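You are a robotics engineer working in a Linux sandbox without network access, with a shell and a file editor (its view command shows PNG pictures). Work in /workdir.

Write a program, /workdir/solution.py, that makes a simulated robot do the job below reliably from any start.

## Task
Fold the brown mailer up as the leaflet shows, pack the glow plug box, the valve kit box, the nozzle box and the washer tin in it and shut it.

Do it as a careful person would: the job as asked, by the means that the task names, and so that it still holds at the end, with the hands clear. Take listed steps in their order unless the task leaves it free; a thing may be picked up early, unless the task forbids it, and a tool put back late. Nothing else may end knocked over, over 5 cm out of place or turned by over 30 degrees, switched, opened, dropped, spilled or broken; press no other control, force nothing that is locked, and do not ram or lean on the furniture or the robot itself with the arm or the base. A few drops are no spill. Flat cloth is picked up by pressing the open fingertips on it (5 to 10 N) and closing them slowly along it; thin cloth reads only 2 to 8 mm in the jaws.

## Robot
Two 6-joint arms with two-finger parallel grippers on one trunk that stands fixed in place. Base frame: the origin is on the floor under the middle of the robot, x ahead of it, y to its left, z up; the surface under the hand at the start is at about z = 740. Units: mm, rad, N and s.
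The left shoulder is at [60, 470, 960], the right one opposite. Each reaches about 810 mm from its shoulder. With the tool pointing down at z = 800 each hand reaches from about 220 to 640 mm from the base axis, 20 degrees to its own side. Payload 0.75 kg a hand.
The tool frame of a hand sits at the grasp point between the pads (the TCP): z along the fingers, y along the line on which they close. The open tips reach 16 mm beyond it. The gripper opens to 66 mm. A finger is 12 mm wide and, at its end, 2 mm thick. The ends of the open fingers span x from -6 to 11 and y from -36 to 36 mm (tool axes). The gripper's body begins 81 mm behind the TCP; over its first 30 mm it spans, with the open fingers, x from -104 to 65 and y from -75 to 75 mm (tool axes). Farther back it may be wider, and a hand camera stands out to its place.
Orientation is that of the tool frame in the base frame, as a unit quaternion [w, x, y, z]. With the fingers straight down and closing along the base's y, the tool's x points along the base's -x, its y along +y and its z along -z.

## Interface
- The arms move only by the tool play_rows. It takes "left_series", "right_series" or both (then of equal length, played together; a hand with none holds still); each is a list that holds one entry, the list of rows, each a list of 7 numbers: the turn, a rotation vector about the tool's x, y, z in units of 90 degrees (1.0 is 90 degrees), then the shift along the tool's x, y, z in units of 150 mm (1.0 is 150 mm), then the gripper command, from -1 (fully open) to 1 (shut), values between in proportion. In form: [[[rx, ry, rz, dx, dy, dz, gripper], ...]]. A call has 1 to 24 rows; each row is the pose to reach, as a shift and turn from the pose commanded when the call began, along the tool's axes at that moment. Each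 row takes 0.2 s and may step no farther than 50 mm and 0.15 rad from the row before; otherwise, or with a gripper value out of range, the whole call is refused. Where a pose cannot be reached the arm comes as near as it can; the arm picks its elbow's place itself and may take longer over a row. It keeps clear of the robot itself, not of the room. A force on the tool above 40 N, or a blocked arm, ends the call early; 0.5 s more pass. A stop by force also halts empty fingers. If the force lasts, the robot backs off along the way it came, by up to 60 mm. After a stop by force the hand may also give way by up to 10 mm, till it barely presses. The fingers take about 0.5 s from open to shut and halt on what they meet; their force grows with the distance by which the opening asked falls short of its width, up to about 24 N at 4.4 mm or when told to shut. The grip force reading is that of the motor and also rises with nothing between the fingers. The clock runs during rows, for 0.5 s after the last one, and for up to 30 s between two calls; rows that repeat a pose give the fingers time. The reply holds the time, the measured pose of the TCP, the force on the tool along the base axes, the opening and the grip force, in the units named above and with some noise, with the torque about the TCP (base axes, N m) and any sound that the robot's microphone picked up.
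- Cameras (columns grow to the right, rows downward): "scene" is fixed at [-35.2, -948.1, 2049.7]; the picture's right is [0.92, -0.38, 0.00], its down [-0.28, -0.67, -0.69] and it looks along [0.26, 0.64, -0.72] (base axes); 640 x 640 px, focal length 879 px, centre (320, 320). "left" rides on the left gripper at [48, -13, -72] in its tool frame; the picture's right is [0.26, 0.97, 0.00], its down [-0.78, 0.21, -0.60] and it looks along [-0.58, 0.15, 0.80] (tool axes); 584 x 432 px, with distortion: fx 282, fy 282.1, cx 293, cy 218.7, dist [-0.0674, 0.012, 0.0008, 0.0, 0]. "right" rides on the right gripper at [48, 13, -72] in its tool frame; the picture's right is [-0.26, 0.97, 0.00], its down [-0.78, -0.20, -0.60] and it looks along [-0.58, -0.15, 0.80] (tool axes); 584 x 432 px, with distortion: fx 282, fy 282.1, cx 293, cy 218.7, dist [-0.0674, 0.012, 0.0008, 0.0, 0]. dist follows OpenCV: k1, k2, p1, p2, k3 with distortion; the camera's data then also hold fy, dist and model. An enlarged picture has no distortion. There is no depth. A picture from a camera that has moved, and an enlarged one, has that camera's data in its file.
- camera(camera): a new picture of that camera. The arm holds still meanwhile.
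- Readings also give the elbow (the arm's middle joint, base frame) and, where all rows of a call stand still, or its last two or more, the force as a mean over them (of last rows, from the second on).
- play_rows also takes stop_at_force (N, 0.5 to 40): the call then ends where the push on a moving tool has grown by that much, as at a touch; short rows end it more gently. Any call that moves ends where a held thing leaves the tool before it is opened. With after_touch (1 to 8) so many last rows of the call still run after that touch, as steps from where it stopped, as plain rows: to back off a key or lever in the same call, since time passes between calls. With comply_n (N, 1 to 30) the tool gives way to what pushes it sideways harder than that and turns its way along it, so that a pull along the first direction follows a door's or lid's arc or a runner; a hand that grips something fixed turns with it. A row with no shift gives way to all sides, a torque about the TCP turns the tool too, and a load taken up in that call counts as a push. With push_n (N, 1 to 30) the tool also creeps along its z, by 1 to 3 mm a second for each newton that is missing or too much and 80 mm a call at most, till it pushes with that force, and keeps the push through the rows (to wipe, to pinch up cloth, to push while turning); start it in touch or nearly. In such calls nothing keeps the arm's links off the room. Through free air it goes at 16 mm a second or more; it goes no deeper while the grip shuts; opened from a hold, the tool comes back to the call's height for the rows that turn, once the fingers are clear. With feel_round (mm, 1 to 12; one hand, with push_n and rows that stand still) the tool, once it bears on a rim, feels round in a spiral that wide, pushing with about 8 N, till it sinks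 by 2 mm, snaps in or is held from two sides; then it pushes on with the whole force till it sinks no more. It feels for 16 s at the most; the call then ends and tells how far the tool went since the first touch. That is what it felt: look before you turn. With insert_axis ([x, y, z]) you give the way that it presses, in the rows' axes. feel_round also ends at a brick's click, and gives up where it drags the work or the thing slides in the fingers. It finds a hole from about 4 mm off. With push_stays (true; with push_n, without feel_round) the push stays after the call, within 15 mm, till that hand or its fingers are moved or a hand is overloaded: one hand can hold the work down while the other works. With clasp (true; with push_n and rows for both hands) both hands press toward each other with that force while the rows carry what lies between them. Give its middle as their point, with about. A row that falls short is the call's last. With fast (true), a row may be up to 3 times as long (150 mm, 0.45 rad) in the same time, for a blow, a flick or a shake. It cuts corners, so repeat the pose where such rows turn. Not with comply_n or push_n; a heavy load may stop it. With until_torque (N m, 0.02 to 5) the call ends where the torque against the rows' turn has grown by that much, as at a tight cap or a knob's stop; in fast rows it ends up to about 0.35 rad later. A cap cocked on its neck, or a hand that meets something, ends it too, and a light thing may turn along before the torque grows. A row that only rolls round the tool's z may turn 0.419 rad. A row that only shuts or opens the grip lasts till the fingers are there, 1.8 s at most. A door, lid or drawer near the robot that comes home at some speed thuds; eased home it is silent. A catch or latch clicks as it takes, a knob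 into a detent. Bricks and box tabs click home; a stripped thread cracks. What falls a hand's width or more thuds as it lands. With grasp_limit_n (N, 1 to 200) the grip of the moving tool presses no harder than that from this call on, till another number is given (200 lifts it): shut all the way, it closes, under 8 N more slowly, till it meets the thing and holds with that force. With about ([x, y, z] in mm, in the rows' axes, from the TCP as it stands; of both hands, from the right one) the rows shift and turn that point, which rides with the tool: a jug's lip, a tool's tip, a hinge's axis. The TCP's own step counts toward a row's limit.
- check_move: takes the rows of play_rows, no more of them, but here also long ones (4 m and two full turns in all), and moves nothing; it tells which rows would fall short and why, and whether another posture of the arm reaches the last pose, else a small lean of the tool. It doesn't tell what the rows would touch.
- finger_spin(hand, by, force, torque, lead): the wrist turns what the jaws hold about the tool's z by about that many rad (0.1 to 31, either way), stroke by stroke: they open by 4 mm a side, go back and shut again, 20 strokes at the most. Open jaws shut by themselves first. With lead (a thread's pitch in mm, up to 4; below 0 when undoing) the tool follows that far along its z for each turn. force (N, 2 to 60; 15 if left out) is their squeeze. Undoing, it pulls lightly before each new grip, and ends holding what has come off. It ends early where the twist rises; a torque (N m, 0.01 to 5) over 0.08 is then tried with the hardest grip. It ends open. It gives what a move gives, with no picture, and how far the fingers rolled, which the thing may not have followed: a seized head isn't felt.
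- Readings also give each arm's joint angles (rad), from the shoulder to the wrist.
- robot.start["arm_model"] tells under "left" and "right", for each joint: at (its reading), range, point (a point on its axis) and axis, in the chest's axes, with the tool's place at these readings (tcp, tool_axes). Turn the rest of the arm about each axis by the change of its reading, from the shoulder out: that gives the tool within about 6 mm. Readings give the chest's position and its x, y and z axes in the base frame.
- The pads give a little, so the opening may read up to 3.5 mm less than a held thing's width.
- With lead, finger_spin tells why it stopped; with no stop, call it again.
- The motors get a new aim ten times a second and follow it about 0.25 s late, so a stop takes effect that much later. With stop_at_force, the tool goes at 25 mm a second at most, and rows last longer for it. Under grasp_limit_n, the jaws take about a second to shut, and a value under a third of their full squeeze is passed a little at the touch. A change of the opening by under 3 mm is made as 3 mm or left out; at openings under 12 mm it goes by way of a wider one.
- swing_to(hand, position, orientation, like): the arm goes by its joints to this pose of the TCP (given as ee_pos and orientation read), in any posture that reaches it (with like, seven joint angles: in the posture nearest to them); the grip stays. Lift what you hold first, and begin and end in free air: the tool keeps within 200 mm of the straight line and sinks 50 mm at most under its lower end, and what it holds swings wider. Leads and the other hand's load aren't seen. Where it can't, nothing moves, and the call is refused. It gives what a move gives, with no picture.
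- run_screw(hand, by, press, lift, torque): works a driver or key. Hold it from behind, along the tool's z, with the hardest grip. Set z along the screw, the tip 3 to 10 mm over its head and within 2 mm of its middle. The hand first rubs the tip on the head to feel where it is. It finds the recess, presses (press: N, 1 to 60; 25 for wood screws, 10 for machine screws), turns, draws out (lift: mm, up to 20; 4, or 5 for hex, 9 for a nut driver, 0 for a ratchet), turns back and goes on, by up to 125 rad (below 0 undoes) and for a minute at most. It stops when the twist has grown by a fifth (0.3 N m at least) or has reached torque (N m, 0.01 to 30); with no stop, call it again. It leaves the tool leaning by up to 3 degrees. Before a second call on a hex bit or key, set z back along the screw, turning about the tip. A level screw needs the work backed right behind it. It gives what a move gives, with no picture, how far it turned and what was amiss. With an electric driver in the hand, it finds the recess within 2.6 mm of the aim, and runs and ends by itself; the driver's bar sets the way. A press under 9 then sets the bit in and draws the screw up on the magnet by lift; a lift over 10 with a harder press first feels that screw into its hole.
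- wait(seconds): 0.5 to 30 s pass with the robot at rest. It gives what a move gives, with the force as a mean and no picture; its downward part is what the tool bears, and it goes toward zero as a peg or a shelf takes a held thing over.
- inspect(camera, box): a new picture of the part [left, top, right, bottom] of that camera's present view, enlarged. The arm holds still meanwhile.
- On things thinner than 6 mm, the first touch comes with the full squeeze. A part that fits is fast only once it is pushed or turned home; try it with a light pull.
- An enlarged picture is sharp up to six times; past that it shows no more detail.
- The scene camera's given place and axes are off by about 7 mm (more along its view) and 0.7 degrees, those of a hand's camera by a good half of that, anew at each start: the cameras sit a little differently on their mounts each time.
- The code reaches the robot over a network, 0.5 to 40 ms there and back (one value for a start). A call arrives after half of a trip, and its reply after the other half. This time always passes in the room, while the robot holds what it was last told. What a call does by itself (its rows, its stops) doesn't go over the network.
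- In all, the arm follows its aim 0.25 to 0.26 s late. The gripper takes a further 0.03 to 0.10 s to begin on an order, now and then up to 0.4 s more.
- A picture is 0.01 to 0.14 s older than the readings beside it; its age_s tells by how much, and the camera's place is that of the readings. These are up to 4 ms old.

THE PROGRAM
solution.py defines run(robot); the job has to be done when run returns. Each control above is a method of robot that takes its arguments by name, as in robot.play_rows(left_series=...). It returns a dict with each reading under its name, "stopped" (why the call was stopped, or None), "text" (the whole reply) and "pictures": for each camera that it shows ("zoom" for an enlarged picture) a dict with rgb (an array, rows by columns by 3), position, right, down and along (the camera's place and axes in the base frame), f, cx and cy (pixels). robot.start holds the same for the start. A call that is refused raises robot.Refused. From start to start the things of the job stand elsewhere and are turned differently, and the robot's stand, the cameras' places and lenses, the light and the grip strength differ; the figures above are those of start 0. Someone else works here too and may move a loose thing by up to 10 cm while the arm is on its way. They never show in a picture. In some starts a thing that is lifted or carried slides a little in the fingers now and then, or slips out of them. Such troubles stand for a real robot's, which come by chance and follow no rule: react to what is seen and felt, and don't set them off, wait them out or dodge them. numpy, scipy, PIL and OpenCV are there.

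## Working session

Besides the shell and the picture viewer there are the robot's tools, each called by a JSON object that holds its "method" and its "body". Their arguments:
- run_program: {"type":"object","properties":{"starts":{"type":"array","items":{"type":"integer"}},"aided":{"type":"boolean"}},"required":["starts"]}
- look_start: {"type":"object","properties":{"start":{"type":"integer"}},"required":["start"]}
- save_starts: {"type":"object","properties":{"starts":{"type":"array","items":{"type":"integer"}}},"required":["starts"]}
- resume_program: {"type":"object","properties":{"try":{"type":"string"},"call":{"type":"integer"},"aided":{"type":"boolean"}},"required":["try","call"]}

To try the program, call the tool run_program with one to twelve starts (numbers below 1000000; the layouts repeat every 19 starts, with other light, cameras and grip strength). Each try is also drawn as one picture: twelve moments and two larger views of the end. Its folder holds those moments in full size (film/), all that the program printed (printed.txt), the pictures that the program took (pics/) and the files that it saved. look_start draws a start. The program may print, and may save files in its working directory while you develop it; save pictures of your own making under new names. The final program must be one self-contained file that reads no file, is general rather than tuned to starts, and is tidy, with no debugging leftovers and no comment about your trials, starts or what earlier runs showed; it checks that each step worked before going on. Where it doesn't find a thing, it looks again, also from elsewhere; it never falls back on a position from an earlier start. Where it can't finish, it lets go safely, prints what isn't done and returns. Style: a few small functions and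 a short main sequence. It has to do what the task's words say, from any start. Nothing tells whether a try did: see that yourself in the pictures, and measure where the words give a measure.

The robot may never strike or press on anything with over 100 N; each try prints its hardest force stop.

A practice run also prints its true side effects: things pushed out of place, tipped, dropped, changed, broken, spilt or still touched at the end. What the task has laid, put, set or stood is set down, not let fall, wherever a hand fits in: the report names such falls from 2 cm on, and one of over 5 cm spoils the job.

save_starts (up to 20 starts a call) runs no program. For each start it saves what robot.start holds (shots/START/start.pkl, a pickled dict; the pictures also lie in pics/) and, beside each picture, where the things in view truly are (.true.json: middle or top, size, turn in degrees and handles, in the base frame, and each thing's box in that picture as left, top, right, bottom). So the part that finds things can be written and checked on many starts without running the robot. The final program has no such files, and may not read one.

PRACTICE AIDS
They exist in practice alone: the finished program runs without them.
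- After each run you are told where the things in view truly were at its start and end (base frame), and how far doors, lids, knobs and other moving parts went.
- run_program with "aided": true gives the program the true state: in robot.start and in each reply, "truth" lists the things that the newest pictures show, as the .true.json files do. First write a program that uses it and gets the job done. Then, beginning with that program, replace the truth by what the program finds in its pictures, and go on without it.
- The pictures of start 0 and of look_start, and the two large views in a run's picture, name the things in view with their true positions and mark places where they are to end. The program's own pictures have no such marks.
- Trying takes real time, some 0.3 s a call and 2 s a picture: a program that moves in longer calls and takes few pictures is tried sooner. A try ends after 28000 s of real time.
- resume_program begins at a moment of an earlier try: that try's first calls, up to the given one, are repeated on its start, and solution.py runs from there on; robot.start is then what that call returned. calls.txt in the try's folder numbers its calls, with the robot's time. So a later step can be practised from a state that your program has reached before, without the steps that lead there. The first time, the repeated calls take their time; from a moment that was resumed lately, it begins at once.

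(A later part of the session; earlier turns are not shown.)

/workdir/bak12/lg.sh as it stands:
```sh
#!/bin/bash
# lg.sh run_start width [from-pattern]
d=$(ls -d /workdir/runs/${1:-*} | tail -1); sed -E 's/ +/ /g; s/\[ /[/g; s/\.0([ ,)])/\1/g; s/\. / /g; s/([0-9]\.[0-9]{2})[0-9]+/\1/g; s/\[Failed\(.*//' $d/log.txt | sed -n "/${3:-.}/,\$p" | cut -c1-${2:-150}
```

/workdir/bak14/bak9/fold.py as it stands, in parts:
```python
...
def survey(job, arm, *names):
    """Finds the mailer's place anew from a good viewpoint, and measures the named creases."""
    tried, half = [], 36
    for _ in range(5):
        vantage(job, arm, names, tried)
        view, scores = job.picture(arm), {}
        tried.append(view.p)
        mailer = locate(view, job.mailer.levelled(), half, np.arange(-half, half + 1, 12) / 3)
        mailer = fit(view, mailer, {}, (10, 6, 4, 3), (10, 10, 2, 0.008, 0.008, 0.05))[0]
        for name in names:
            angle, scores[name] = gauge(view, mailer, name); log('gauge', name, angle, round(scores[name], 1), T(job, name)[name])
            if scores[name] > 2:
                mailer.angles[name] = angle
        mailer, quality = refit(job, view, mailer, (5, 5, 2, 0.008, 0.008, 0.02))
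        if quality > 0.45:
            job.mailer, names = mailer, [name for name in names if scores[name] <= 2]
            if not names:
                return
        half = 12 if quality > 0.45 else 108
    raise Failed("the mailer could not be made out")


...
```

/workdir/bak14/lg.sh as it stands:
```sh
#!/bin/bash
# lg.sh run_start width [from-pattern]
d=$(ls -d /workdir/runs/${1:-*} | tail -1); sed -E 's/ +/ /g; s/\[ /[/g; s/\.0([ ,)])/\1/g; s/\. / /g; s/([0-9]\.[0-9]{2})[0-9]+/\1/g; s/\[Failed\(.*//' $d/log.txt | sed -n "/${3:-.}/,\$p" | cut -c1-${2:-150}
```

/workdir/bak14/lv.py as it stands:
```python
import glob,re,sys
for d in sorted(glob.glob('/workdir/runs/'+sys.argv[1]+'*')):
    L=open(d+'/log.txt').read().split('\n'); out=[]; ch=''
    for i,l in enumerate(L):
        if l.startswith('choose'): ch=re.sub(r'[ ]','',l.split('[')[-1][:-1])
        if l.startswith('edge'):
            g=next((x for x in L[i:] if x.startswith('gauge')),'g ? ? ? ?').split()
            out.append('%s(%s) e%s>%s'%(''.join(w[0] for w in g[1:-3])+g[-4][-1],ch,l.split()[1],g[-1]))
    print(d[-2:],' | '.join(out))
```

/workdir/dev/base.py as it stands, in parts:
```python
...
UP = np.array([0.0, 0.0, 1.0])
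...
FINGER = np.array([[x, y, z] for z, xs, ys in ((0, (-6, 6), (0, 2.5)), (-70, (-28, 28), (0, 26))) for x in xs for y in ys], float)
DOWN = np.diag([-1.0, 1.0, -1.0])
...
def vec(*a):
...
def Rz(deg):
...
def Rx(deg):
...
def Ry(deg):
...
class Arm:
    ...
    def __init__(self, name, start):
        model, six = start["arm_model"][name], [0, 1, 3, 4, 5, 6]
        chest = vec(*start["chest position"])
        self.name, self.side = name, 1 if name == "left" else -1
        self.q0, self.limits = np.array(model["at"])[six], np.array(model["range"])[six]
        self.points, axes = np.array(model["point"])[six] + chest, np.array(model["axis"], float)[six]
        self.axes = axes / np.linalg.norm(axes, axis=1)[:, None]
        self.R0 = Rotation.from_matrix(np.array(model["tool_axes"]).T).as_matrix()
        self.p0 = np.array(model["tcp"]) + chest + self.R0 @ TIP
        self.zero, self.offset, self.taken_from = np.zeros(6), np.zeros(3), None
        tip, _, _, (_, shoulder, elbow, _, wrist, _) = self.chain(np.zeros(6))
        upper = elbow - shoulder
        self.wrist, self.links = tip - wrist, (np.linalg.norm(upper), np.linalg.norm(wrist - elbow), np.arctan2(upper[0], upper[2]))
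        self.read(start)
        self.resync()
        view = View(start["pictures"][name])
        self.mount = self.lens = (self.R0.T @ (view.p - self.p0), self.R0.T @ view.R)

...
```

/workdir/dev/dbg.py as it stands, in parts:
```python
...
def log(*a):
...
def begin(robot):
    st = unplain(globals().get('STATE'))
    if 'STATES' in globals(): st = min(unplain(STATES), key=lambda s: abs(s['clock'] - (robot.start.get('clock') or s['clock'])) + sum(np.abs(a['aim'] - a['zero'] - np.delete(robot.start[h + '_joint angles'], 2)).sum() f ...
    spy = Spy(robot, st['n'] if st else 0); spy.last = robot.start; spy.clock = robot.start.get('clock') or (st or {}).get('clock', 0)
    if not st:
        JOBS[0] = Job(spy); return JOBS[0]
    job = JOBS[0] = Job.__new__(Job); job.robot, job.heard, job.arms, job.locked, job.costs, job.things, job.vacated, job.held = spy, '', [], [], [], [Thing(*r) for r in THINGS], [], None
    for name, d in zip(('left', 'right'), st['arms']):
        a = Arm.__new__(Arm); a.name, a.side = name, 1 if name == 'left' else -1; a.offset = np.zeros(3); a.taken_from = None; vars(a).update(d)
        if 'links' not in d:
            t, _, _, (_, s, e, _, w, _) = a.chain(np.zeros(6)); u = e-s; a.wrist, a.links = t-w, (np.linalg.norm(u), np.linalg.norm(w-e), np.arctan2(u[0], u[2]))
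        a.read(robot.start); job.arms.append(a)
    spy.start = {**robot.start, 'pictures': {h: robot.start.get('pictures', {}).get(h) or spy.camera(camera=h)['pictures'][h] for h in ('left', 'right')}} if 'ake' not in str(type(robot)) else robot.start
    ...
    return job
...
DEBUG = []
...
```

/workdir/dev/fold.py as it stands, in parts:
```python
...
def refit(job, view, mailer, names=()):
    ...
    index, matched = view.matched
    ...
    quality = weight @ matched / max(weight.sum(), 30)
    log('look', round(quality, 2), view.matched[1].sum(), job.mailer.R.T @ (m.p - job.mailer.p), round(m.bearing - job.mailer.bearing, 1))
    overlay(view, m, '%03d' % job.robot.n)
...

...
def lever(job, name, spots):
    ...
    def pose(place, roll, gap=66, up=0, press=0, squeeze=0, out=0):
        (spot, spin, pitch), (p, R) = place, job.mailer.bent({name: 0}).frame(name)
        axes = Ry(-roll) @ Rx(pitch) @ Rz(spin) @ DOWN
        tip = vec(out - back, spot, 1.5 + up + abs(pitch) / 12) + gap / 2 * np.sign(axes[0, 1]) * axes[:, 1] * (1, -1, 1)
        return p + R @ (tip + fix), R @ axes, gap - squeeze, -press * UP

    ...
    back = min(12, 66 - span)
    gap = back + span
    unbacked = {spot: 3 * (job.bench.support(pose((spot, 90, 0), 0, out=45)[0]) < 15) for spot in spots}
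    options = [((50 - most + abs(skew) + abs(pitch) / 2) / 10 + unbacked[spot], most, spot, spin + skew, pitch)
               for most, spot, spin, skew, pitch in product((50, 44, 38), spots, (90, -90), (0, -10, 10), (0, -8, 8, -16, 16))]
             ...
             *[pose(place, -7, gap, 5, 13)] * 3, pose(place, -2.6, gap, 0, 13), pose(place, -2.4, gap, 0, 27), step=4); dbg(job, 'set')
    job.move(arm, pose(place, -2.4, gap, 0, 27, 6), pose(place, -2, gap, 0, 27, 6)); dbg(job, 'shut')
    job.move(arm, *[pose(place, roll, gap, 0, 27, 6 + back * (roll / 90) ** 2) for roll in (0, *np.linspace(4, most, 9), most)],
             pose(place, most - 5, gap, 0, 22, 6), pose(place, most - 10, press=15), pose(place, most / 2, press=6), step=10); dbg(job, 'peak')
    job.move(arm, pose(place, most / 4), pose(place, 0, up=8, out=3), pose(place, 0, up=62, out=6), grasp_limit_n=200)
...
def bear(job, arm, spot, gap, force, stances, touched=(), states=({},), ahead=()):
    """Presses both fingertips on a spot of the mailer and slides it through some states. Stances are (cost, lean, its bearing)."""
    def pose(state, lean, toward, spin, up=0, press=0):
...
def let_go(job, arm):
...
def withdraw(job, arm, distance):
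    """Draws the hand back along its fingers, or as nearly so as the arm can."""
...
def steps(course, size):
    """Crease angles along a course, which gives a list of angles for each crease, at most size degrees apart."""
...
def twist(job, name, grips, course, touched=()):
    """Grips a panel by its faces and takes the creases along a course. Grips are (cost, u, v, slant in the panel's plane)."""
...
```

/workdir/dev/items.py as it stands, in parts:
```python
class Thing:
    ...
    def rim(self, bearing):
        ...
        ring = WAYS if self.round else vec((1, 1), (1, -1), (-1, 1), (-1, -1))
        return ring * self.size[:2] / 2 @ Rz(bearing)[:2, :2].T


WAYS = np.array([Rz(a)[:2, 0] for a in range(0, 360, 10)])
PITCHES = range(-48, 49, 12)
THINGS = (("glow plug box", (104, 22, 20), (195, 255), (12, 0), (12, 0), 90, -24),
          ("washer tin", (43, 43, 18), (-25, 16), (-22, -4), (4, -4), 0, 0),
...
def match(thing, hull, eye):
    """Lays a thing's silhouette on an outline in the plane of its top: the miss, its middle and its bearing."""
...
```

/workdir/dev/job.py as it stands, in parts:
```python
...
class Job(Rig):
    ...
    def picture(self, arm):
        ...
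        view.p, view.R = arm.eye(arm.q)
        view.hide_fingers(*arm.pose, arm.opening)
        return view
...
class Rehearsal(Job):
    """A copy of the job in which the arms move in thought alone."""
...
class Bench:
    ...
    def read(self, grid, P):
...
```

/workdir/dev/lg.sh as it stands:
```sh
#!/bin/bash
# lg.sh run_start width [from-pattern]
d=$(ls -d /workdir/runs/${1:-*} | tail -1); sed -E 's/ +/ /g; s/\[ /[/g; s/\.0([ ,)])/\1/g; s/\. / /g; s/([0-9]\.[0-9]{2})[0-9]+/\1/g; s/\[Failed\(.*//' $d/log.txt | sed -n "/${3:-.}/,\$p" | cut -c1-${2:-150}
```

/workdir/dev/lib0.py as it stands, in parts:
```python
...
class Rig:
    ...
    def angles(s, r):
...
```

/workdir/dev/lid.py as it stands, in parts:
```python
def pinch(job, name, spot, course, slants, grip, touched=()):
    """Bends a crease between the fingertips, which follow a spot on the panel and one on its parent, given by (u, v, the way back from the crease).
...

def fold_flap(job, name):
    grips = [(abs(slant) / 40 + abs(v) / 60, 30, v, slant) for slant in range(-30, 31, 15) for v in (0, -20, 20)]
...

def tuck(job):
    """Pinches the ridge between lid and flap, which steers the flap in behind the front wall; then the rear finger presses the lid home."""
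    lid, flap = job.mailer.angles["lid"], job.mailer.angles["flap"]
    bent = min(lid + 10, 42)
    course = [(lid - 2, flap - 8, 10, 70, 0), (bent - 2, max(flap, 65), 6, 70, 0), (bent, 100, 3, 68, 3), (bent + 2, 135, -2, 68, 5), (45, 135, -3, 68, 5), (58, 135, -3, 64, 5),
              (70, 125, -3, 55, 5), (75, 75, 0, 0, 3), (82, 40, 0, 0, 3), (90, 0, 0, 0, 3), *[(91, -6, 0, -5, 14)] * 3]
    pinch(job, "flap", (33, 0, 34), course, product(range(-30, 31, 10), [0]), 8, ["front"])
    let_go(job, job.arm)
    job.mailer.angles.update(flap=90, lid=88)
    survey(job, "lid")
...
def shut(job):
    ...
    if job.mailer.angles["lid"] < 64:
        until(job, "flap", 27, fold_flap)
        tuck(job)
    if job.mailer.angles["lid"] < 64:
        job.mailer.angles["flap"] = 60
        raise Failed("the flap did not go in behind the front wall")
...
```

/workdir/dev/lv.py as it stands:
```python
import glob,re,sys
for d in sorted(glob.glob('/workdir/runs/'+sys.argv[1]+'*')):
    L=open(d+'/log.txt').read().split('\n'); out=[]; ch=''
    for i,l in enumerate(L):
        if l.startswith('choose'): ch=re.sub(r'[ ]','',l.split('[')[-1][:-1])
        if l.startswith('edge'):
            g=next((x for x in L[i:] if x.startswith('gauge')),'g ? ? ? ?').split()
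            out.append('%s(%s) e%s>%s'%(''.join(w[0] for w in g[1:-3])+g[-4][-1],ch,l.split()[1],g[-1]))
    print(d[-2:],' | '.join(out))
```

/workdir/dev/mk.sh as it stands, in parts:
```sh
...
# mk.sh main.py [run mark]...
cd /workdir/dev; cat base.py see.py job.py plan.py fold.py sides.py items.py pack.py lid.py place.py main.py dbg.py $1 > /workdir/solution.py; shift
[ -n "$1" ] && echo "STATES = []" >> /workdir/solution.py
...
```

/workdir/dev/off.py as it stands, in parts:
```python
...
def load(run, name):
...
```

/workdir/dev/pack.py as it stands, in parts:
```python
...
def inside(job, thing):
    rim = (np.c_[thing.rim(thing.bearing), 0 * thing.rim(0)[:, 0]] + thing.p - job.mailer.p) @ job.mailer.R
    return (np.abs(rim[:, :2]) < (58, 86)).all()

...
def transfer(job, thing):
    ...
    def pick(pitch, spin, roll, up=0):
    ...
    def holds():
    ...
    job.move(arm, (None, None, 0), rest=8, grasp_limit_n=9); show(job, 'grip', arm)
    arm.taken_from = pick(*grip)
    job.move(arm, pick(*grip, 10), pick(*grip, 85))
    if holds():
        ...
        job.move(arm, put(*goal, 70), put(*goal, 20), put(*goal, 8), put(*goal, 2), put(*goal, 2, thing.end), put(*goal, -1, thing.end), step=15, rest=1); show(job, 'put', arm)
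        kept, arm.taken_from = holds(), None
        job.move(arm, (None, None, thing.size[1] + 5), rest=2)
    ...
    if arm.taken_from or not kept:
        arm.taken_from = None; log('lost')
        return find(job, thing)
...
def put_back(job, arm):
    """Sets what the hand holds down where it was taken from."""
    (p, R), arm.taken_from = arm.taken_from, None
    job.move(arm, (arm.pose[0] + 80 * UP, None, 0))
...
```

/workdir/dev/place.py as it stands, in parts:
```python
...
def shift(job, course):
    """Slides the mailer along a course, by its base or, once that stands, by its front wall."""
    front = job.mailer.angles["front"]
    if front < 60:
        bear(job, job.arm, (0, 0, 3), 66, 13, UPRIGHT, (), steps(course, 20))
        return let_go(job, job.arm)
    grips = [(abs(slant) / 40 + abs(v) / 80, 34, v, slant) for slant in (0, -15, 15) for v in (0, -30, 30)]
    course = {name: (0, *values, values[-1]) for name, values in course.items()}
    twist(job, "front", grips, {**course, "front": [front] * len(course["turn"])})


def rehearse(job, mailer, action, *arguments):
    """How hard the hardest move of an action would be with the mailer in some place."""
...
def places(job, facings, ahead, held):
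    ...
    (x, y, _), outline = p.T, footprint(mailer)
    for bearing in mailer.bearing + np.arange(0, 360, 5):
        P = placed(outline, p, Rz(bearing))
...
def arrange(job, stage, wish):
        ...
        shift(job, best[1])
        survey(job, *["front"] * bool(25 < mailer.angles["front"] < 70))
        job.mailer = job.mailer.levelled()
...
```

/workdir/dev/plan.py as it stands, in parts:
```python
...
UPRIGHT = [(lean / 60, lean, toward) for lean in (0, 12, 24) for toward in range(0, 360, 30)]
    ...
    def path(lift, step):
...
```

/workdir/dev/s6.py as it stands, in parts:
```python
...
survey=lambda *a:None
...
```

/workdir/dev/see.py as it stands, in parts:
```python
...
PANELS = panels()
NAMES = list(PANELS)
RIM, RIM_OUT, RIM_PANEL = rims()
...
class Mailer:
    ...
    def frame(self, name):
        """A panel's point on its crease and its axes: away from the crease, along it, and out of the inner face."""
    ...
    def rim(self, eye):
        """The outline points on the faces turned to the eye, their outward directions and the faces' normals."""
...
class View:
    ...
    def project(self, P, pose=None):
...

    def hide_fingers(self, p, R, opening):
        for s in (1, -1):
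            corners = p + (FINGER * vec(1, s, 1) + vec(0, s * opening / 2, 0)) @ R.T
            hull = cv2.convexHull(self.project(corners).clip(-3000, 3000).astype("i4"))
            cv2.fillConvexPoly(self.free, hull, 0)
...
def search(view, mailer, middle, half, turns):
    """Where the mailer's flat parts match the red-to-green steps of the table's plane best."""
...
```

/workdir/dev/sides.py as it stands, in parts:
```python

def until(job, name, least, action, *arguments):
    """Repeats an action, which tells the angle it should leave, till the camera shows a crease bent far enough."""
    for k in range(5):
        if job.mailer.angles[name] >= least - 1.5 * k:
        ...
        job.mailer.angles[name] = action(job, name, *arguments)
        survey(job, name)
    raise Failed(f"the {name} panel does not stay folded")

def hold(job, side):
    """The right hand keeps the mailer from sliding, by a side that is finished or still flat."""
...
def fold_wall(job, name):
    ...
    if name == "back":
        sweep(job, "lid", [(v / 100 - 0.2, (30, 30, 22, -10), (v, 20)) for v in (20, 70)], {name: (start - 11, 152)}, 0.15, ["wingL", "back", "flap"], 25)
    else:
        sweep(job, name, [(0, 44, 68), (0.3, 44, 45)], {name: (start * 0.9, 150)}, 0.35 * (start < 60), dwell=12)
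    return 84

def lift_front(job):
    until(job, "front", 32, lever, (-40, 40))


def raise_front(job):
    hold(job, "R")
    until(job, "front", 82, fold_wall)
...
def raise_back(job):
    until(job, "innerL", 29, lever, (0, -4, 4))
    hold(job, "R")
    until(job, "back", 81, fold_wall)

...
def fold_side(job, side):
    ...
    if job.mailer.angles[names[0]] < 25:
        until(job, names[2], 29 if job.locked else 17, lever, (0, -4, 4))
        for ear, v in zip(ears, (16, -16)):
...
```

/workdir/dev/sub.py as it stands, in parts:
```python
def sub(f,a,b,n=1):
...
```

```bash
cd /workdir/dev; cat > e1.py <<'EOF'
from sub import sub
# A
sub('place.py', '''    """Slides the mailer along a course, by its base or, once that stands, by its front wall."""
    front = job.mailer.angles["front"]
    if front < 60:
        bear(job, job.arm, (0, 0, 3), 66, 13, UPRIGHT, (), steps(course, 20))
        return let_go(job, job.arm)
    grips = [(abs(slant) / 40 + abs(v) / 80, 34, v, slant) for slant in (0, -15, 15) for v in (0, -30, 30)]
    course = {name: (0, *values, values[-1]) for name, values in course.items()}
    twist(job, "front", grips, {**course, "front": [front] * len(course["turn"])})
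''', '''    """Slides the mailer along a course by its front wall or, while it is flat and cannot be turned, by a press on its base."""
    front = job.mailer.angles["front"]
    if front < 15:
        bear(job, job.arm, (40, 0, 3), 66, 13, UPRIGHT, (), steps(course, 20))
        return let_go(job, job.arm)
    course = {name: (0, *values, values[-1]) for name, values in course.items()}
    twist(job, "front", WALL_GRIPS, {**course, "front": [max(front, 62)] * (len(course["turn"]) - 1) + [max(front, 40)]})
''')
sub('place.py', '''mailer.bearing + np.arange(0, 360, 5):''', '''mailer.bearing + np.arange(0, 360, 360 if mailer.angles["front"] < 15 else 5):''')
sub('place.py', '''bool(25 < mailer.angles["front"] < 70)''', '''bool(15 < mailer.angles["front"] < 70)''')
# B
sub('sides.py', '''def lift_front(job):
    until(job, "front", 32, lever, (-40, 40))


def raise_front(job):
    hold(job, "R")''', '''def turn_up(job, name):
    twist(job, name, WALL_GRIPS, {name: (58, 118, 62)})
    return 55


def lift_front(job):
    until(job, "front", 20, lever, (-40, 40))


def raise_front(job):
    until(job, "front", 44, turn_up)
    hold(job, "R")''')
sub('sides.py', '''

def until(job''', '''

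WALL_GRIPS = [(abs(slant) / 40 + abs(v) / 80, 31, v, slant) for slant in (0, -15, 15) for v in (0, -30, 30)]


def until(job''')
# C
sub('fold.py', '''        (spot, spin, pitch), (p, R) = place, job.mailer.bent({name: 0}).frame(name)
        axes = Ry(-roll) @ Rx(pitch) @ Rz(spin) @ DOWN''', '''        (spot, spin, skew, pitch), (p, R) = place, job.mailer.bent({name: 0}).frame(name)
        axes = Ry(-roll) @ Rz(skew) @ Rx(pitch) @ Rz(spin) @ DOWN''')
sub('fold.py', '''R @ axes, gap - squeeze, -press * UP''', '''R @ axes, gap - squeeze, -press * UP''')
sub('fold.py', '''pose((spot, 90, 0), 0, out=45)''', '''pose((spot, 90, 0, 0), 0, out=45)''')
sub('fold.py', '''most, spot, spin + skew, pitch)''', '''most, spot, spin, skew, pitch)''')
sub('fold.py', '''    gap = back + span
''', '''    gap, tight = back + span, min(8, back - 3)
''')
sub('fold.py', '''pose(place, -2.4, gap, 0, 27, 6), pose(place, -2, gap, 0, 27, 6))''', '''pose(place, -2.4, gap, 0, 27, min(6, tight)), pose(place, -2, gap, 0, 27, min(6, tight)))''')
sub('fold.py', '''27, 6 + back * (roll / 90) ** 2)''', '''27, min(6 + roll / 25, tight))''')
sub('fold.py', '''gap, 0, 22, 6), pose''', '''gap, 0, 22, min(6, tight)), pose''')
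sub('sides.py', '''until(job, "innerL", 29, lever''', '''until(job, "innerL", 24, lever''')
sub('sides.py', '''29 if job.locked else 17''', '''21 if job.locked else 16''')
# D
sub('sides.py', '''{name: (start - 11, 152)}''', '''{name: (start - 11, 160 + 4 * (start > 70))}''')
sub('sides.py', '''{name: (start * 0.9, 150)}, 0.35 * (start < 60), dwell=12)''', '''{name: (start * 0.9, 156 + 4 * (start > 70))}, 0.25 * (start < 70), dwell=12)''')
sub('sides.py', '''until(job, "back", 81, fold_wall)''', '''until(job, "back", 83, fold_wall)''')
# E
sub('sides.py', '''        survey(job, name)
    raise''', '''        survey(job, name, *["lid"] * (name == "flap"))
    raise''')
sub('fold.py', '''    log('look', round(quality''', '''    for name in names:
        telling = ((RIM[index] - PANELS[name][1]) @ PANELS[name][2]) ** 2 * (RIM_PANEL[index] == NAMES.index(name))
        m.doubts[name] = max(m.doubts[name], 4 * (telling @ matched < 0.3 * telling.sum()))
    log('look', round(quality''')
sub('lid.py', '''def fold_flap(job, name):''', '''def bend_flap(job, name):''')
sub('lid.py', '''def tuck(job):
    """Pinches the ridge between lid and flap, which steers the flap in behind the front wall; then the rear finger presses the lid home."""
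    lid, flap = job.mailer.angles["lid"], job.mailer.angles["flap"]
    bent = min(lid + 10, 42)
    course = [(lid - 2, flap - 8, 10, 70, 0), (bent - 2, max(flap, 65), 6, 70, 0), (bent, 100, 3, 68, 3), (bent + 2, 135, -2, 68, 5), (45, 135, -3, 68, 5), (58, 135, -3, 64, 5),
              (70, 125, -3, 55, 5), (75, 75, 0, 0, 3), (82, 40, 0, 0, 3), (90, 0, 0, 0, 3), *[(91, -6, 0, -5, 14)] * 3]
    pinch(job, "flap", (33, 0, 34), course, product(range(-30, 31, 10), [0]), 8, ["front"])
    let_go(job, job.arm)
''', '''def pinch_flap(job, *rest):
    """Pinches the ridge between lid and flap, and goes on through some more rows."""
    lid, flap = job.mailer.angles["lid"], job.mailer.angles["flap"]
    bent = min(lid + 18, 42)
    course = [(lid - 2, flap - 8, 10, 70, 0), (bent - 6, flap + 8, 8, 70, 0), (bent - 2, max(flap + 12, 65), 6, 70, 0),
              (bent, max(flap + 16, 100), 3, 68, 3), (bent + 2, 135, -2, 68, 5), *rest]
    pinch(job, "flap", (33, 0, 34), course, product(range(-30, 31, 10), [0]), 8, ["front"])


def fold_flap(job, name):
    until(job, name, 33, bend_flap)
    lid = job.mailer.angles["lid"]
    pinch_flap(job, (lid + 8, 105, 3, 68, 0), (lid + 2, 75, 12, 70, 0))
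    withdraw(job, job.arm, 70)
    return 80


def tuck(job):
    """The pinched flap is steered in behind the front wall; then the rear finger presses the lid home."""
    pinch_flap(job, (45, 135, -3, 68, 5), (58, 135, -3, 64, 5), (70, 125, -3, 55, 5), (75, 75, 0, 0, 3), (82, 40, 0, 0, 3), (90, 0, 0, 0, 3),
               *[(91, -6, 0, -5, 14)] * 3)
    let_go(job, job.arm)
''')
sub('lid.py', '''        until(job, "flap", 27, fold_flap)
''', '''        survey(job, "flap", "lid")
        until(job, "flap", 55, fold_flap)
''')
sub('lid.py', '''job.mailer.angles["flap"] = 60''', '''job.mailer.angles["flap"] = 75''')
# F
sub('see.py', '''    def hide_fingers(self, p, R, opening):
        for s in (1, -1):
            corners = p + (FINGER * vec(1, s, 1) + vec(0, s * opening / 2, 0)) @ R.T
            hull = cv2.convexHull(self.project(corners).clip(-3000, 3000).astype("i4"))''', '''    def hide_fingers(self, p, R, opening, *held):
        for corners in [(FINGER + vec(0, opening / 2, 0)) * (1, s, 1) for s in (1, -1)] + list(held):
            hull = cv2.convexHull(self.project(p + corners @ R.T).clip(-3000, 3000).astype("i4"))''')
sub('job.py', '''view.hide_fingers(*arm.pose, arm.opening)''', '''view.hide_fingers(*arm.pose, arm.opening, *arm.taken_from[2:])''')
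sub('base.py', '''np.zeros(6), np.zeros(3), None''', '''np.zeros(6), np.zeros(3), ()''')
sub('pack.py', '''    arm.taken_from = pick(*grip)
''', '''    p, R = pick(*grip)
    arm.taken_from = p, R, (thing.corners() - p) @ R
''')
sub('pack.py', '''kept, arm.taken_from = holds(), None''', '''kept, arm.taken_from = holds(), ()''')
sub('pack.py', '''arm.taken_from = None; log''', '''arm.taken_from = (); log''')
sub('pack.py', '''(p, R), arm.taken_from = arm.taken_from, None''', '''(p, R, _), arm.taken_from = arm.taken_from, ()''')
sub('pack.py', '''    rim = (np.c_[thing.rim(thing.bearing), 0 * thing.rim(0)[:, 0]] + thing.p - job.mailer.p) @ job.mailer.R
    return (np.abs(rim[:, :2]) < (58, 86)).all()''', '''    return (np.abs((thing.corners() - job.mailer.p) @ job.mailer.R)[:, :2] < (58, 86)).all()''')
sub('items.py', '''Rz(bearing)[:2, :2].T

''', '''Rz(bearing)[:2, :2].T

    def corners(self):
        return self.p + np.vstack([np.insert(self.rim(self.bearing), 2, s * self.size[2] / 2, 1) for s in (1, -1)])

''')
sub('dbg.py', '''vars(a).update(d)
''', '''vars(a).update(d); a.taken_from = a.taken_from or ()
''')
EOF
python3 e1.py && ./mk.sh m20.py && ./fk.sh 0 150 | tail -50; cat s6.py
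```

```text
FAILED there is no place where the hands can do it
@46
gauge front 18 0.8 None
here [367.2 225.6 740. ] 4 inf [] [Failed('the left hand has no way to get there'), 1]
@48
way [408. 180. 740.] 9 5 0.0
way [408. 138. 740.] 9 5 0.0
way [408. 222. 740.] 9 5 0.0
way [432. 162. 740.] 14 10 0.0
way [432. 204. 740.] 14 10 0.0
way [420. 102. 740.] 9 5 0.0
way [384. 162. 740.] 14 10 0.0
way [384. 204. 740.] 14 10 0.0
way [408. 180. 740.] 19 15 0.0
way [432. 162. 740.] 4 0 0.0
way [432. 162. 740.] 4 0 0.0
way [432. 204. 740.] 4 0 0.0
way [432. 204. 740.] 4 0 0.0
way [444. 132. 740.] 9 5 0.0
way [384. 108. 740.] 9 5 0.0
way [384. 162. 740.] 4 0 0.0
way [384. 162. 740.] 4 0 0.0
way [384. 252. 740.] 9 5 0.0
way [408. 138. 740.] 19 15 0.0
FAILED there is no place where the hands can do it
@50
gauge front 19 0.6 None
here [366.7 225.2 740. ] 4 inf [] [Failed('the left hand has no way to get there'), 1]
@52
way [408. 180. 740.] 9 5 0.0
way [408. 138. 740.] 9 5 0.0
way [408. 222. 740.] 9 5 0.0
way [432. 162. 740.] 14 10 0.0
way [420. 102. 740.] 9 5 0.0
way [432. 204. 740.] 14 10 0.0
way [384. 162. 740.] 14 10 0.0
way [384. 204. 740.] 14 10 0.0
way [408. 180. 740.] 19 15 0.0
way [432. 162. 740.] 4 0 0.0
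way [432. 162. 740.] 4 0 0.0
way [432. 204. 740.] 4 0 0.0
way [432. 204. 740.] 4 0 0.0
way [444. 132. 740.] 9 5 0.0
way [384. 108. 740.] 9 5 0.0
way [384. 162. 740.] 4 0 0.0
way [384. 162. 740.] 4 0 0.0
way [384. 252. 740.] 9 5 0.0
way [384. 204. 740.] 4 0 0.0
way [384. 204. 740.] 4 0 0.0
FAILED there is no place where the hands can do it
exec(open('/workdir/dev/off.py').read())
import time, io, contextlib
from multiprocessing import Pool
survey=lambda *a:None
def log(*a):
    if not QUIET and a[0] in SHOW: print('  ',*a)
SHOW=('here','there','way') if 'v' in sys.argv else ()
def one(run):
    out=io.StringIO()
    with contextlib.redirect_stdout(out):
        job=load(run,'cal' if os.path.exists('/workdir/runs/'+run+'/mark_cal.json') else 's0'); job=Rehearsal(job,job.mailer); print(run,end=': '); ims=[]
        for k,(task,stage,wish) in enumerate(STAGES[1:9]):
            t=time.process_time(); job.costs=[0]; m0=job.mailer
            if k==0: draw_bench(job,'/tmp/b%s.png'%run); ims.append(cv2.imread('/tmp/b%s.png'%run))
            try: arrange(job,stage,wish); moved=np.linalg.norm(job.mailer.at(99,0)-m0.at(99,0))>3; stage[0](job,*stage[1:])
            except Failed as e: print(k,'FAILED',e); break
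            d=job.mailer.p-job.left.points[1]
            print('[%d %s%.1f %ds]'%(k+1,int(moved)*('(%d,%d,%d) '%(*job.mailer.p[:2],job.mailer.bearing)),max(job.costs),time.process_time()-t),end=' ')
            if k in (1,2,3,4): draw_bench(job,'/tmp/b%s.png'%run); ims.append(cv2.imread('/tmp/b%s.png'%run))
    return out.getvalue(), np.hstack([i[30:200,20:230] for i in (ims+[ims[0]*0]*5)[:5]])
if __name__=='__main__':
    runs=[os.path.basename(d) for a in sys.argv[1:] if a!='v' for d in sorted(glob.glob('/workdir/runs/'+a)) if os.path.exists(d+'/mark_cal.json') or os.path.exists(d+'/mark_s0.json')]; ims=[]
    with Pool(2) as P:
        for o,im in P.imap(one,runs): print(re.sub(' +',' ',o),flush=True); ims.append(im)
    cv2.imwrite('/workdir/pics/m.png',np.vstack(ims))
```

```bash
cd /workdir/dev; cat off.py | head -40; cat > t1.py <<'EOF'
exec(open('/workdir/dev/off.py').read())
survey=lambda *a:None
def log(*a): print(re.sub(' +',' ',' '.join(map(str,a)))[:230])
DEBUG.append('loud')
job=load(os.path.basename(glob.glob('/workdir/runs/095_start38*')[0]),'s0'); job=Rehearsal(job,job.mailer)
job.mailer.angles['front']=22
print(job.mailer.p, job.mailer.bearing)
print(rehearse(job, job.mailer, turn_up, 'front'))
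EOF
python3 t1.py; python3 -c "
import pickle,glob
s=pickle.load(open(glob.glob('/workdir/shots/*/start.pkl')[0],'rb')); print(s['arm_model']['left']['range'])"
```

```text
# offline: the program's parts with the state of a mark, and a run's pictures as views
import os; os.environ['OMP_NUM_THREADS']=os.environ['OPENBLAS_NUM_THREADS']='1'
import glob, json, pickle, sys
D='/workdir/dev/'
for f_ in ('base.py','see.py','job.py','plan.py','fold.py','sides.py','items.py','pack.py','lid.py','place.py','main.py','dbg.py'):
    if os.path.exists(D+f_): exec(compile(open(D+f_).read(),f_,'exec'))
def log(*a):
    if not QUIET or 'loud' in DEBUG: print(*a)
def load(run, name):
    d=sorted(glob.glob('/workdir/runs/'+run+('' if 'start' in run else '*')))[0]; globals()['STATE']=json.load(open(f'{d}/mark_{name}.json'))
    class Fake: start=pickle.load(open('/workdir/shots/0/start.pkl','rb')); Refused=Exception
    job=begin(Fake()); job.dir=d
    for a in job.arms: a.raw=a.aim-a.zero; a.opening=a.gap
    return job
def shot(job, f, opening=66):
    pic=json.load(open(f[:-4]+'.json')); pic['rgb']=cv2.imread(f)[...,::-1]; view=View(pic)
    if 'left' in f or 'right' in f:
        arm=job.left if 'left' in f else job.right; R=view.R@arm.mount[1].T
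        q=arm.solve(view.p-R@arm.mount[0]+arm.offset,R)[0]+arm.zero; view.p,view.R=arm.eye(q); view.hide_fingers(*arm.chain(q)[:2],opening)
    return view
def files(job, pat='*'): return [f for f in sorted(glob.glob(job.dir+'/pics/'+pat+'.png')) if '/000_' not in f]
def camera_files(job): return [f for f in sorted(glob.glob(job.dir+'/pics/*.png'),key=lambda f:int(os.path.basename(f).split('_')[0])) if '/000_' not in f]
[359.6 224.7 740. ] 3.3722047757673557
choose 6 None
 why (31, 0, 0, -1) 1 floor=16.0|room=16.0|room=16.0|room=1.5|||||room=16.0
 why (31, 0, 0, -1) -1 |||JUMP|JUMP[ 2. -3. -0.8 2.3]||[ 2. -3. -0.9 2.2]|JUMP|JUMP
 why (31, 0, 0, 1) 1 floor=16.0|room=16.0|room=16.0|JUMProom=1.5||||room=0.3|JUMProom=16.0
 why (31, 0, 0, 1) -1 ||||JUMP[ 2. -3. -0.8 -0.9]||[ 2. -3. -0.8 -0.9]|JUMP|
inf
[[-3.05433, 3.05433], [-1.81514, 1.22173], [0.0, 0.0], [0.03491, 3.10669], [-3.05433, 3.05433], [-1.8326, 2.19911], [-3.05433, 3.05433]]
```

View /workdir/start0/pics/000_scene.png

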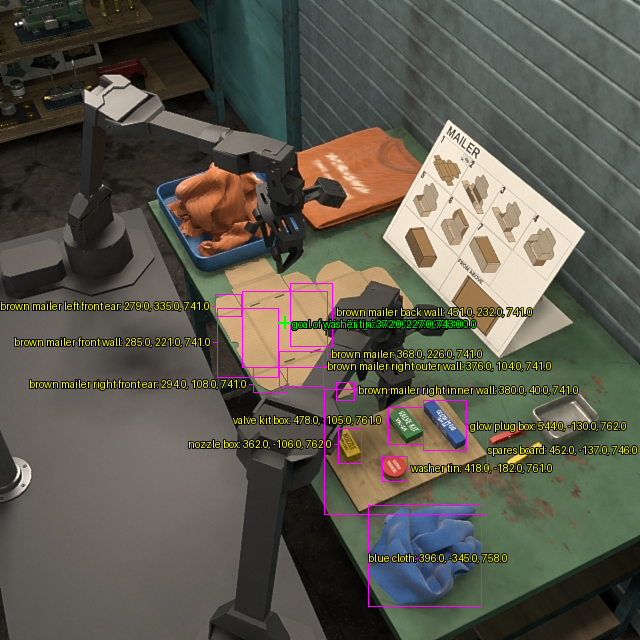

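```bash
cd /workdir/dev; python3 -c "
import json,numpy as np
c=json.load(open('/workdir/start0/pics/000_scene.json'))
p=np.array(c['position']);R=np.array([c['right'],c['down'],c['along']])
for z in (833,800,770):
  print(z,[np.round(p+d*(z-p[2])/d[2])[:2] for u,v in ((135,207),(325,638),(97,268),(150,252),(150,275)) for d in [np.array([(u-320)/c['f'],(v-320)/c['f'],1])@R]])
"; grep -h -A12 "gauge front" ../runs/095_start3[5-9]*/log.txt | grep -E "gauge front|thread" | cut -c1-150 | head -24; python3 lv.py 095 | head -30
```

```text
833 [array([166., 594.]), array([ 176., -456.]), array([ 46., 432.]), array([158., 438.]), array([140., 371.])]
800 [array([171., 635.]), array([ 182., -442.]), array([ 48., 470.]), array([163., 476.]), array([145., 407.])]
770 [array([176., 673.]), array([ 187., -430.]), array([ 50., 504.]), array([168., 510.]), array([149., 439.])]
gauge front 22 0.9 23.6
gauge front 27 0.8 28.9
gauge front 34 0.6 35.2
thread 6.91 [(1.2, 14, 178, 164), (2.3, 0, 132, 179), (1.1, 0, 132, -166), (0.6, 14, 178, -166), (0.0, 28, 179, 179), (0.0, 28, 179, 179), (0.0, 28, 1
thread 6.5 [(1.1, 14, 178, 164), (2.3, 0, 132, 179), (1.1, 0, 132, -166), (0.6, 14, 178, 179), (0.3, 14, 178, 179), (0.0, 14, 178, 179), (0.0, 14, 178
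gauge front 81 0.4 83.3
gauge front earL 85 1.1 86.9
gauge front earR 88 6.0 92.0
gauge front earR 89 1.4 92.0
gauge front 12 1.2 11.9
gauge front 28 0.5 29.6
gauge front 29 0.5 30.7
gauge front 28 0.6 30.7
gauge front 28 0.6 30.7
gauge front 29 0.5 30.7
gauge front 28 0.6 30.7
gauge front 28 0.6 30.7
gauge front 29 0.5 30.7
gauge front 28 0.6 30.7
gauge front 28 0.6 30.7
gauge front 19 1.3 17.6
gauge front 30 0.8 32.1
thread 8.98 [(1.2, 14, 165, 165), (2.7, 14, -150, 165), (1.4, 14, 165, 165), (1.0, 14, 165, 180), (0.4, 28, -175, 165), (0.0, 40, -175, 150), (0.0, 50
thread 8.23 [(1.3, 14, 165, 165), (3.6, 14, -150, 165), (1.3, 14, -150, 165), (0.8, 14, -150, 180), (0.2, 28, -155, 180), (0.0, 28, -175, 180), (0.0, 
34 ft(50,40,90,0) e59.5>23.5 | ft(50,40,90,0) e54.2>35.2
35 ft(50,-40,-90,0) e58.8>23.6 | ft(50,-40,-90,0) e54.0>28.9 | ft(50,-40,-90,0) e50.3>35.2 | beL(44,7,90,0) e63.6>23.3 | beL(44,7,90,0) e58.1>36.1 | iL(50,-4,90,0) e59.2>25.2 | iR(50,-4,-90,8) e59.2>5.7 | iR(50,-4,-90,8) e59.9>24.4 | iR(50,0,-90,8) e56.6>30.4
36 ft(50,40,90,0) e60.8>11.9 | ft(50,40,90,0) e60.5>29.6 | ft(50,40,90,0) e54.4>30.7
37 ft(50,40,90,0) e60.1>17.6 | ft(50,40,90,0) e57.7>32.1 | beL(50,7,-90,0) e59.3>27.2 | beL(50,7,-90,0) e55.0>42.3 | iL(50,-4,-80,0) e59.7>24.7 | iL(44,-4,-90,0) e53.4>24.4 | iR(50,-4,-90,8) e58.1>15.7 | iR(50,-4,-90,8) e57.3>31.3
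38 ft(50,-40,90,0) e63.5>20.3
39 ft(50,40,90,0) e58.9>3.5 | ft(50,40,90,0) e61.2>24.0 | ft(50,40,90,0) e53.4>28.6 | ft(50,40,90,0) e52.3>30.9
40 ft(50,-40,90,0) e59.8>7.7 | ft(50,-40,-100,-16) e63.9>14.6 | ft(50,-40,90,0) e58.5>32.1 | beL(50,7,90,0) e60.9>26.6 | beL(50,7,90,0) e54.7>40.9 | iL(50,-4,90,-8) e59.8>21.2 | iL(44,-4,-90,0) e56.1>20.6 | iL(50,4,90,0) e56.4>22.1 | iR(50,-4,-90,8) e59.5>13.9 | iR(50,-4,-90,8) e59.2>30.1
43 ft(38,40,-80,16) e52.1>0.0 | ft(38,40,-80,16) e52.7>0.0 | ft(38,40,-80,16) e51.8>0.0 | ft(38,40,-80,16) e51.6>0.0 | ft(50,-40,-80,8) e58.3>0.0 | ft(38,40,-80,16) e51.3>0.0 | ??(38,40,-80,16) e52.1>?
44 ft(50,-40,90,0) e58.9>8.7 | ft(50,-40,90,0) e60.3>27.7 | ft(50,-40,90,0) e52.9>29.3 | ft(50,-40,90,0) e50.5>33.9 | beL(50,7,90,0) e61.3>26.2 | beL(50,7,90,0) e52.2>41.3 | iL(50,4,90,0) e60.3>19.6 | iL(50,4,90,0) e54.6>21.2 | iR(50,-4,-90,8) e59.2>15.8 | iR(50,-4,-90,8) e61.0>33.3
47 ft(50,-40,90,0) e58.9>9.4 | ft(50,40,-90,0) e59.4>29.0 | ft(50,40,-90,0) e51.8>32.2 | beL(50,7,-90,0) e58.7>27.8 | beL(50,7,-90,0) e55.9>42.0 | iL(38,0,-90,0) e59.8>9.7 | iL(44,-4,-90,0) e57.8>26.1 | iR(50,-4,-90,8) e58.0>25.4 | iR(50,-4,-90,8) e53.6>26.5 | iR(50,-4,-90,8) e52.4>27.7
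50 ft(50,40,90,0) e59.5>23.6 | ft(50,40,90,0) e55.3>26.1 | ft(50,40,90,0) e52.5>31.1
51 ft(50,40,90,0) e59.6>9.2 | ft(50,40,90,0) e60.5>27.9 | ft(50,40,90,0) e53.9>31.8 | beL(44,7,-90,0) e60.1>23.3 | beL(44,7,-90,0) e55.4>36.0 | iL(44,-4,-90,0) e58.7>15.5 | iL(44,-4,-90,0) e57.9>20.8
```

```bash
cd /workdir/dev; for s in 39 50; do ./lg.sh 095_start$s* 130 "mark s1 " | grep -v "^go\|^@\|^way\|^there" | head -22; echo; done
```

```text
== mark s1 77 137.2
here [424.4 166.6 740 ] 28 0.32 [0.8 0.3] []
choose 0.82 [42, -120, 0]
look 0.88 125 [-0.7 0.5 2.2] -0.3
thread 3.46 [(1.1, 28, 152, -163), (1.1, 28, 152, -163), (0.6, 40, 152, -178), (0.2, 50, 152, 167), (0, 50, 152, 167), (0, 50, 152
thread 3.02 [(1, 28, 172, -163), (0.9, 40, 172, -178), (0.5, 40, 172, -178), (0.2, 40, 172, -178), (0, 40, 172, -178), (0, 40, 172
look 0.87 151 [1.4 0.5 -2.7] -0.1
 #91 RIW=13 RWT=13 ROW=2 FW=58 x=410 y=149 z=812 tilt=28
 #92 RIW=11 x=413 y=153 z=805 tilt=25
 #94 RIW=5 RWT=4 FW=53 y=166 z=769 tilt=11
 #95 RIW=0 RWT=-0 ROW=0 FW=39 z=742 tilt=0
look 0.46 170 [11 -2.8 1.3] -1.8
look 0.95 244 [10.8 -2.4 2 ] -1.9
gauge front 37 1.1 39.3
thread 2.49 [(1, 40, 154, -176), (0.7, 40, 154, -176), (0.4, 50, 154, 169), (0, 50, 154, 169), (0, 50, 154, 169), (0, 50, 154, 169
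thread 2.57 [(0.9, 28, 174, -161), (0.7, 40, 174, -176), (0.4, 40, 174, -176), (0.1, 40, 174, -176), (0, 40, 174, -176), (0, 40, 1
look 0.87 123 [-1.1 3.1 -1.6] -1.0
 #103 RIW=11 RWT=12 ROW=2 FW=60 x=420 y=156 z=806 tilt=26
 #104 x=423 yaw=23
 #105 RIW=6 RWT=4 ROW=-0 FW=54 y=170 z=766 tilt=9
 #106 RIW=3 RWT=2 ROW=1 FW=39 z=757 tilt=6
 #107 LOW=2

== mark s1 66 111.4
here [480.7 337.5 740 ] -61 inf [] 
choose 0.01 [0, 0, 180]
look 0.94 76 [1.1 -0 0.8] 0.1
 #75 x=430 y=292 yaw=-53
 #76 x=426
look 0.05 17 [0.1 -0.4 1 ] 0.1
look 0.96 222 [10.9 15.4 0.9] -16.5
gauge front 30 0.7 31.2
here [426.4 287 740 ] -53 5.08 [5.6 0.3] 
choose 0 [0, 0, 180]
look 0.88 69 [1 -0.3 -0.8] 0.1
 #85 x=422 y=288 yaw=-51
 #86 x=419 y=285
look 0.08 18 [-1 -2.2 1 ] -0.5
look 0.98 228 [7.8 8.4 0.7] -13.1
gauge front 30 0.7 31.2
choose 5.65 [30, -45, 0]
 why [30, -45, 0] 1 |room=4.3|room=4.3|room=4.3|room=4.3
 why [30, -45, 0] -1 ||||
 why (42, -90, 0) 1 room=13.3|room=16.0|room=16.0|room=16.0|room=16.0
 why (42, -90, 0) -1 ||||
```

```bash
cd /workdir/dev; cat > t2.py <<'EOF'
import glob,re,os
seen=set()
for f in sorted(glob.glob('/workdir/runs/*/log.txt')):
    L=open(f).read().split('\n'); last={}; th=[]; tilt=0; pk=0
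    for l in L:
        m=re.match(r'gauge (front|back) (\d+) \S+ (\S+)$',l)
        if l.startswith('thread'): th.append((float(l.split()[1]), re.findall(r'\(\S+, (\d+), (-?\d+), -?\d+\)',l)))
        if l.strip().startswith('#'):
            t=re.search(r'tilt=(\d+)',l); tilt=max(tilt,int(t[1]) if t else 0)
            t=re.search(r'\b[FB]W=(\d+)',l); pk=max(pk,int(t[1]) if t else 0)
        if m:
            if th and m[1] in last and last[m[1]]<65:
                s=(m[1], last[m[1]], ' '.join(a for a,b in min(th)[1][1:5]), 'tilt',tilt,'pk',pk,'->',m[3])
                if s not in seen: seen.add(s); print(f.split('/')[3][:12],*s)
            last[m[1]]=int(m[2])
        if l.startswith('gauge'): th=[]; tilt=0; pk=0
EOF
python3 t2.py | sort -k2,2 -s | column -c 200
```

```text
bash: column: command not found
```

```bash
cd /workdir/dev; python3 t2.py | sort -k2,2 -s | sed 's/_start/ /' | paste - - 
```

```text
087 20 back 43 40 50 62 62 tilt 3 pk 137 -> 80.9	087 21 back 42 50 50 50 50 tilt 3 pk 114 -> 54.3
087 21 back 54 40 50 50 50 tilt 0 pk 138 -> 81.8	087 22 back 44 50 62 62 62 tilt 2 pk 109 -> 52.0
087 22 back 51 62 62 62 50 tilt 0 pk 137 -> 81.5	087 25 back 42 50 50 62 62 tilt 2 pk 106 -> 50.8
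087 25 back 50 50 62 62 62 tilt 0 pk 103 -> 52.7	087 25 back 51 62 62 62 62 tilt 2 pk 104 -> 55.6
087 25 back 53 62 62 62 62 tilt 0 pk 122 -> 107.9	087 27 back 43 50 50 50 50 tilt 2 pk 106 -> 50.7
087 27 back 50 62 62 62 62 tilt 0 pk 141 -> 82.6	087 29 back 42 40 40 50 50 tilt 2 pk 106 -> 51.8
087 32 back 43 50 50 62 62 tilt 0 pk 138 -> 82.0	095 35 back 44 50 62 62 62 tilt 2 pk 135 -> 78.1
095 37 back 43 41 51 63 63 tilt 0 pk 136 -> 80.3	095 40 back 44 50 50 62 62 tilt 2 pk 138 -> 139.6
095 44 back 43 50 50 50 62 tilt 3 pk 137 -> 80.9	095 47 back 42 40 50 62 62 tilt 3 pk 136 -> 79.9
095 51 back 43 40 50 62 62 tilt 2 pk 106 -> 51.0	095 51 back 51 40 50 50 50 tilt 0 pk 136 -> 78.7
087 20 front 30 40 40 40 40 tilt 27 pk 58 -> 32.6	087 20 front 31 40 40 40 40 tilt 0 pk 135 -> 80.3
087 21 front 33 40 50 50 50 tilt 0 pk 134 -> 79.8	087 22 front 33 40 40 40 40 tilt 0 pk 137 -> 82.8
087 25 front 35 28 28 40 40 tilt 0 pk 138 -> 83.2	087 27 front 34 28 28 28 28 tilt 0 pk 137 -> 83.0
087 29 front 31 14 14 28 40 tilt 0 pk 136 -> 81.1	087 32 front 34 14 14 14 14 tilt 0 pk 138 -> 83.3
087 33 front 34 28 28 28 28 tilt 0 pk 140 -> 82.9	095 35 front 34 0 0 14 14 tilt 0 pk 140 -> 83.3
095 37 front 30 14 14 14 28 tilt 0 pk 137 -> 82.4	095 39 front 30 40 40 40 40 tilt 28 pk 58 -> 39.3
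095 39 front 37 40 50 50 50 tilt 26 pk 60 -> 39.3	095 39 front 35 40 50 50 50 tilt 25 pk 62 -> 39.3
095 39 front 32 40 50 50 50 tilt 0 pk 0 -> 39.3	095 40 front 34 40 40 50 50 tilt 0 pk 134 -> 80.9
095 44 front 32 14 28 40 40 tilt 0 pk 137 -> 82.4	095 47 front 31 0 0 0 0 tilt 0 pk 144 -> 85.8
095 50 front 30 40 50 50 50 tilt 17 pk 69 -> 39.2	095 50 front 38 50 50 50 50 tilt 18 pk 68 -> 39.2
095 50 front 40 50 50 50 50 tilt 20 pk 66 -> 39.2	095 50 front 37 50 50 50 50 tilt 20 pk 68 -> 39.2
095 50 front 40 50 50 50 50 tilt 6 pk 2 -> 39.0	095 51 front 30 14 14 14 28 tilt 0 pk 139 -> 84.3
```

```bash
cd /workdir/dev; ./lg.sh 095_start51* 330 "mark s3 " | grep -v "^go\|^@\|^way\|^there" | sed -n '/^thread/,$p' | head -22; echo; ./lg.sh 095_start47* 330 "mark s3 " | grep -v "^go\|^@\|^way\|^there" | sed -n '/^thread/,$p' | head -12
```

```text
thread 20.31 [(2.6, 50, 76, 41), (7.9, 62, 76, 26), (2.1, 75, 76, 26), (1.9, 62, 56, 11), (2.4, 50, 56, -4), (0.6, 50, 36, -19), (0.2, 40, 36, -19), (0.2, 40, 36, -19), (0.2, 40, 36, -19), (0.2, 40, 36, -19)]
thread 7.17 [(1.8, 40, 76, -4), (1.9, 40, 76, -4), (1.3, 50, 76, -4), (0.9, 62, 76, -4), (0.5, 62, 76, -4), (0.1, 50, 56, -19), (0, 50, 56, -19), (0, 50, 56, -19), (0, 50, 56, -19), (0, 50, 56, -19)]
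look 0.74 187 [1.2 -2.2 0.7] -0.0
 #198 BW=106 L=5 ROW=2 z=745 tilt=2
 #199 BW=95 LLW=11 L=11 ROW=-0 x=358 z=741 yaw=11 tilt=0
 #200 LBE=28
 #201 BW=51 LLW=1 L=1
look 0.26 64 [-2.4 7.5 -1.6] 0.3
look 0.79 197 [-21.4 4.2 -2.5] 6.6
gauge back 51 0.8 51.0
thread 10.81 [(1.4, 62, 69, 34), (3.3, 75, 69, 19), (1.6, 75, 69, 19), (1.5, 62, 69, 4), (0.6, 62, 49, -11), (0.3, 62, 49, -11), (0.2, 62, 49, -11), (0.2, 62, 49, -11), (0.2, 50, 49, -11), (0.2, 50, 49, -11)]
thread 4.27 [(1.2, 28, 49, 34), (1.3, 40, 49, 34), (0.7, 50, 49, 34), (0.4, 50, 49, 49), (0, 50, 29, 34), (0, 50, 29, 34), (0, 50, 29, 34), (0, 50, 29, 34), (0, 50, 29, 34), (0, 40, 29, 34)]
look 0.85 134 [-0.1 0.3 3.4] -0.5
 #210 LBE=1 BW=128
 #211 LBE=-1 BW=136
 #212 RBE=-2
 #213 LBE=11 BW=79 x=355
look 0.72 163 [-5.3 0.2 -3.1] 0.7
look 0.72 163 [-5.3 0.2 -3.1] 0.7
gauge back 79 0.7 78.7
== mark s4 217 579.5
here [354.6 279.4 740 ] 11 inf [0.5 1 ] 

thread 31.94 [(5, 40, 83, -27), (15.5, 50, 83, 3), (2.6, 75, 83, 33), (2.2, 62, 63, 3), (2.3, 62, 63, 3), (0.7, 50, 43, -27), (0.3, 40, 43, -27), (0.2, 40, 43, -27), (0.2, 40, 43, -27), (0.2, 40, 43, -27)]
thread 9.24 [(1.9, 40, 83, 3), (2, 40, 83, 3), (1.5, 50, 83, 3), (1.1, 62, 83, 3), (0.8, 62, 63, -12), (0.2, 50, 63, -12), (0.2, 50, 63, -12), (0.2, 50, 63, -12), (0.2, 50, 63, -12), (0.2, 50, 63, -12)]
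look 0.67 127 [-0.7 -1 2.4] 0.2
 #148 LOW=-10 BW=109 ROW=2 L=5 z=746 tilt=3
 #149 LBE=-1 BW=136 RBE=-2 ROW=0 L=2 z=742 tilt=0
 #150 LBE=-4 RBE=-4
 #151 LBE=10 BW=80 RBE=-1
look 0.59 138 [-0.2 -0.6 -3 ] 0.3
look 0.56 131 [-0.3 -1 -2 ] 0.3
gauge back 80 0.8 79.9
look 0.71 163 [0.5 2.9 -2.2] 0.4
look 0.69 160 [0.5 3.2 -2.1] 0.4
```

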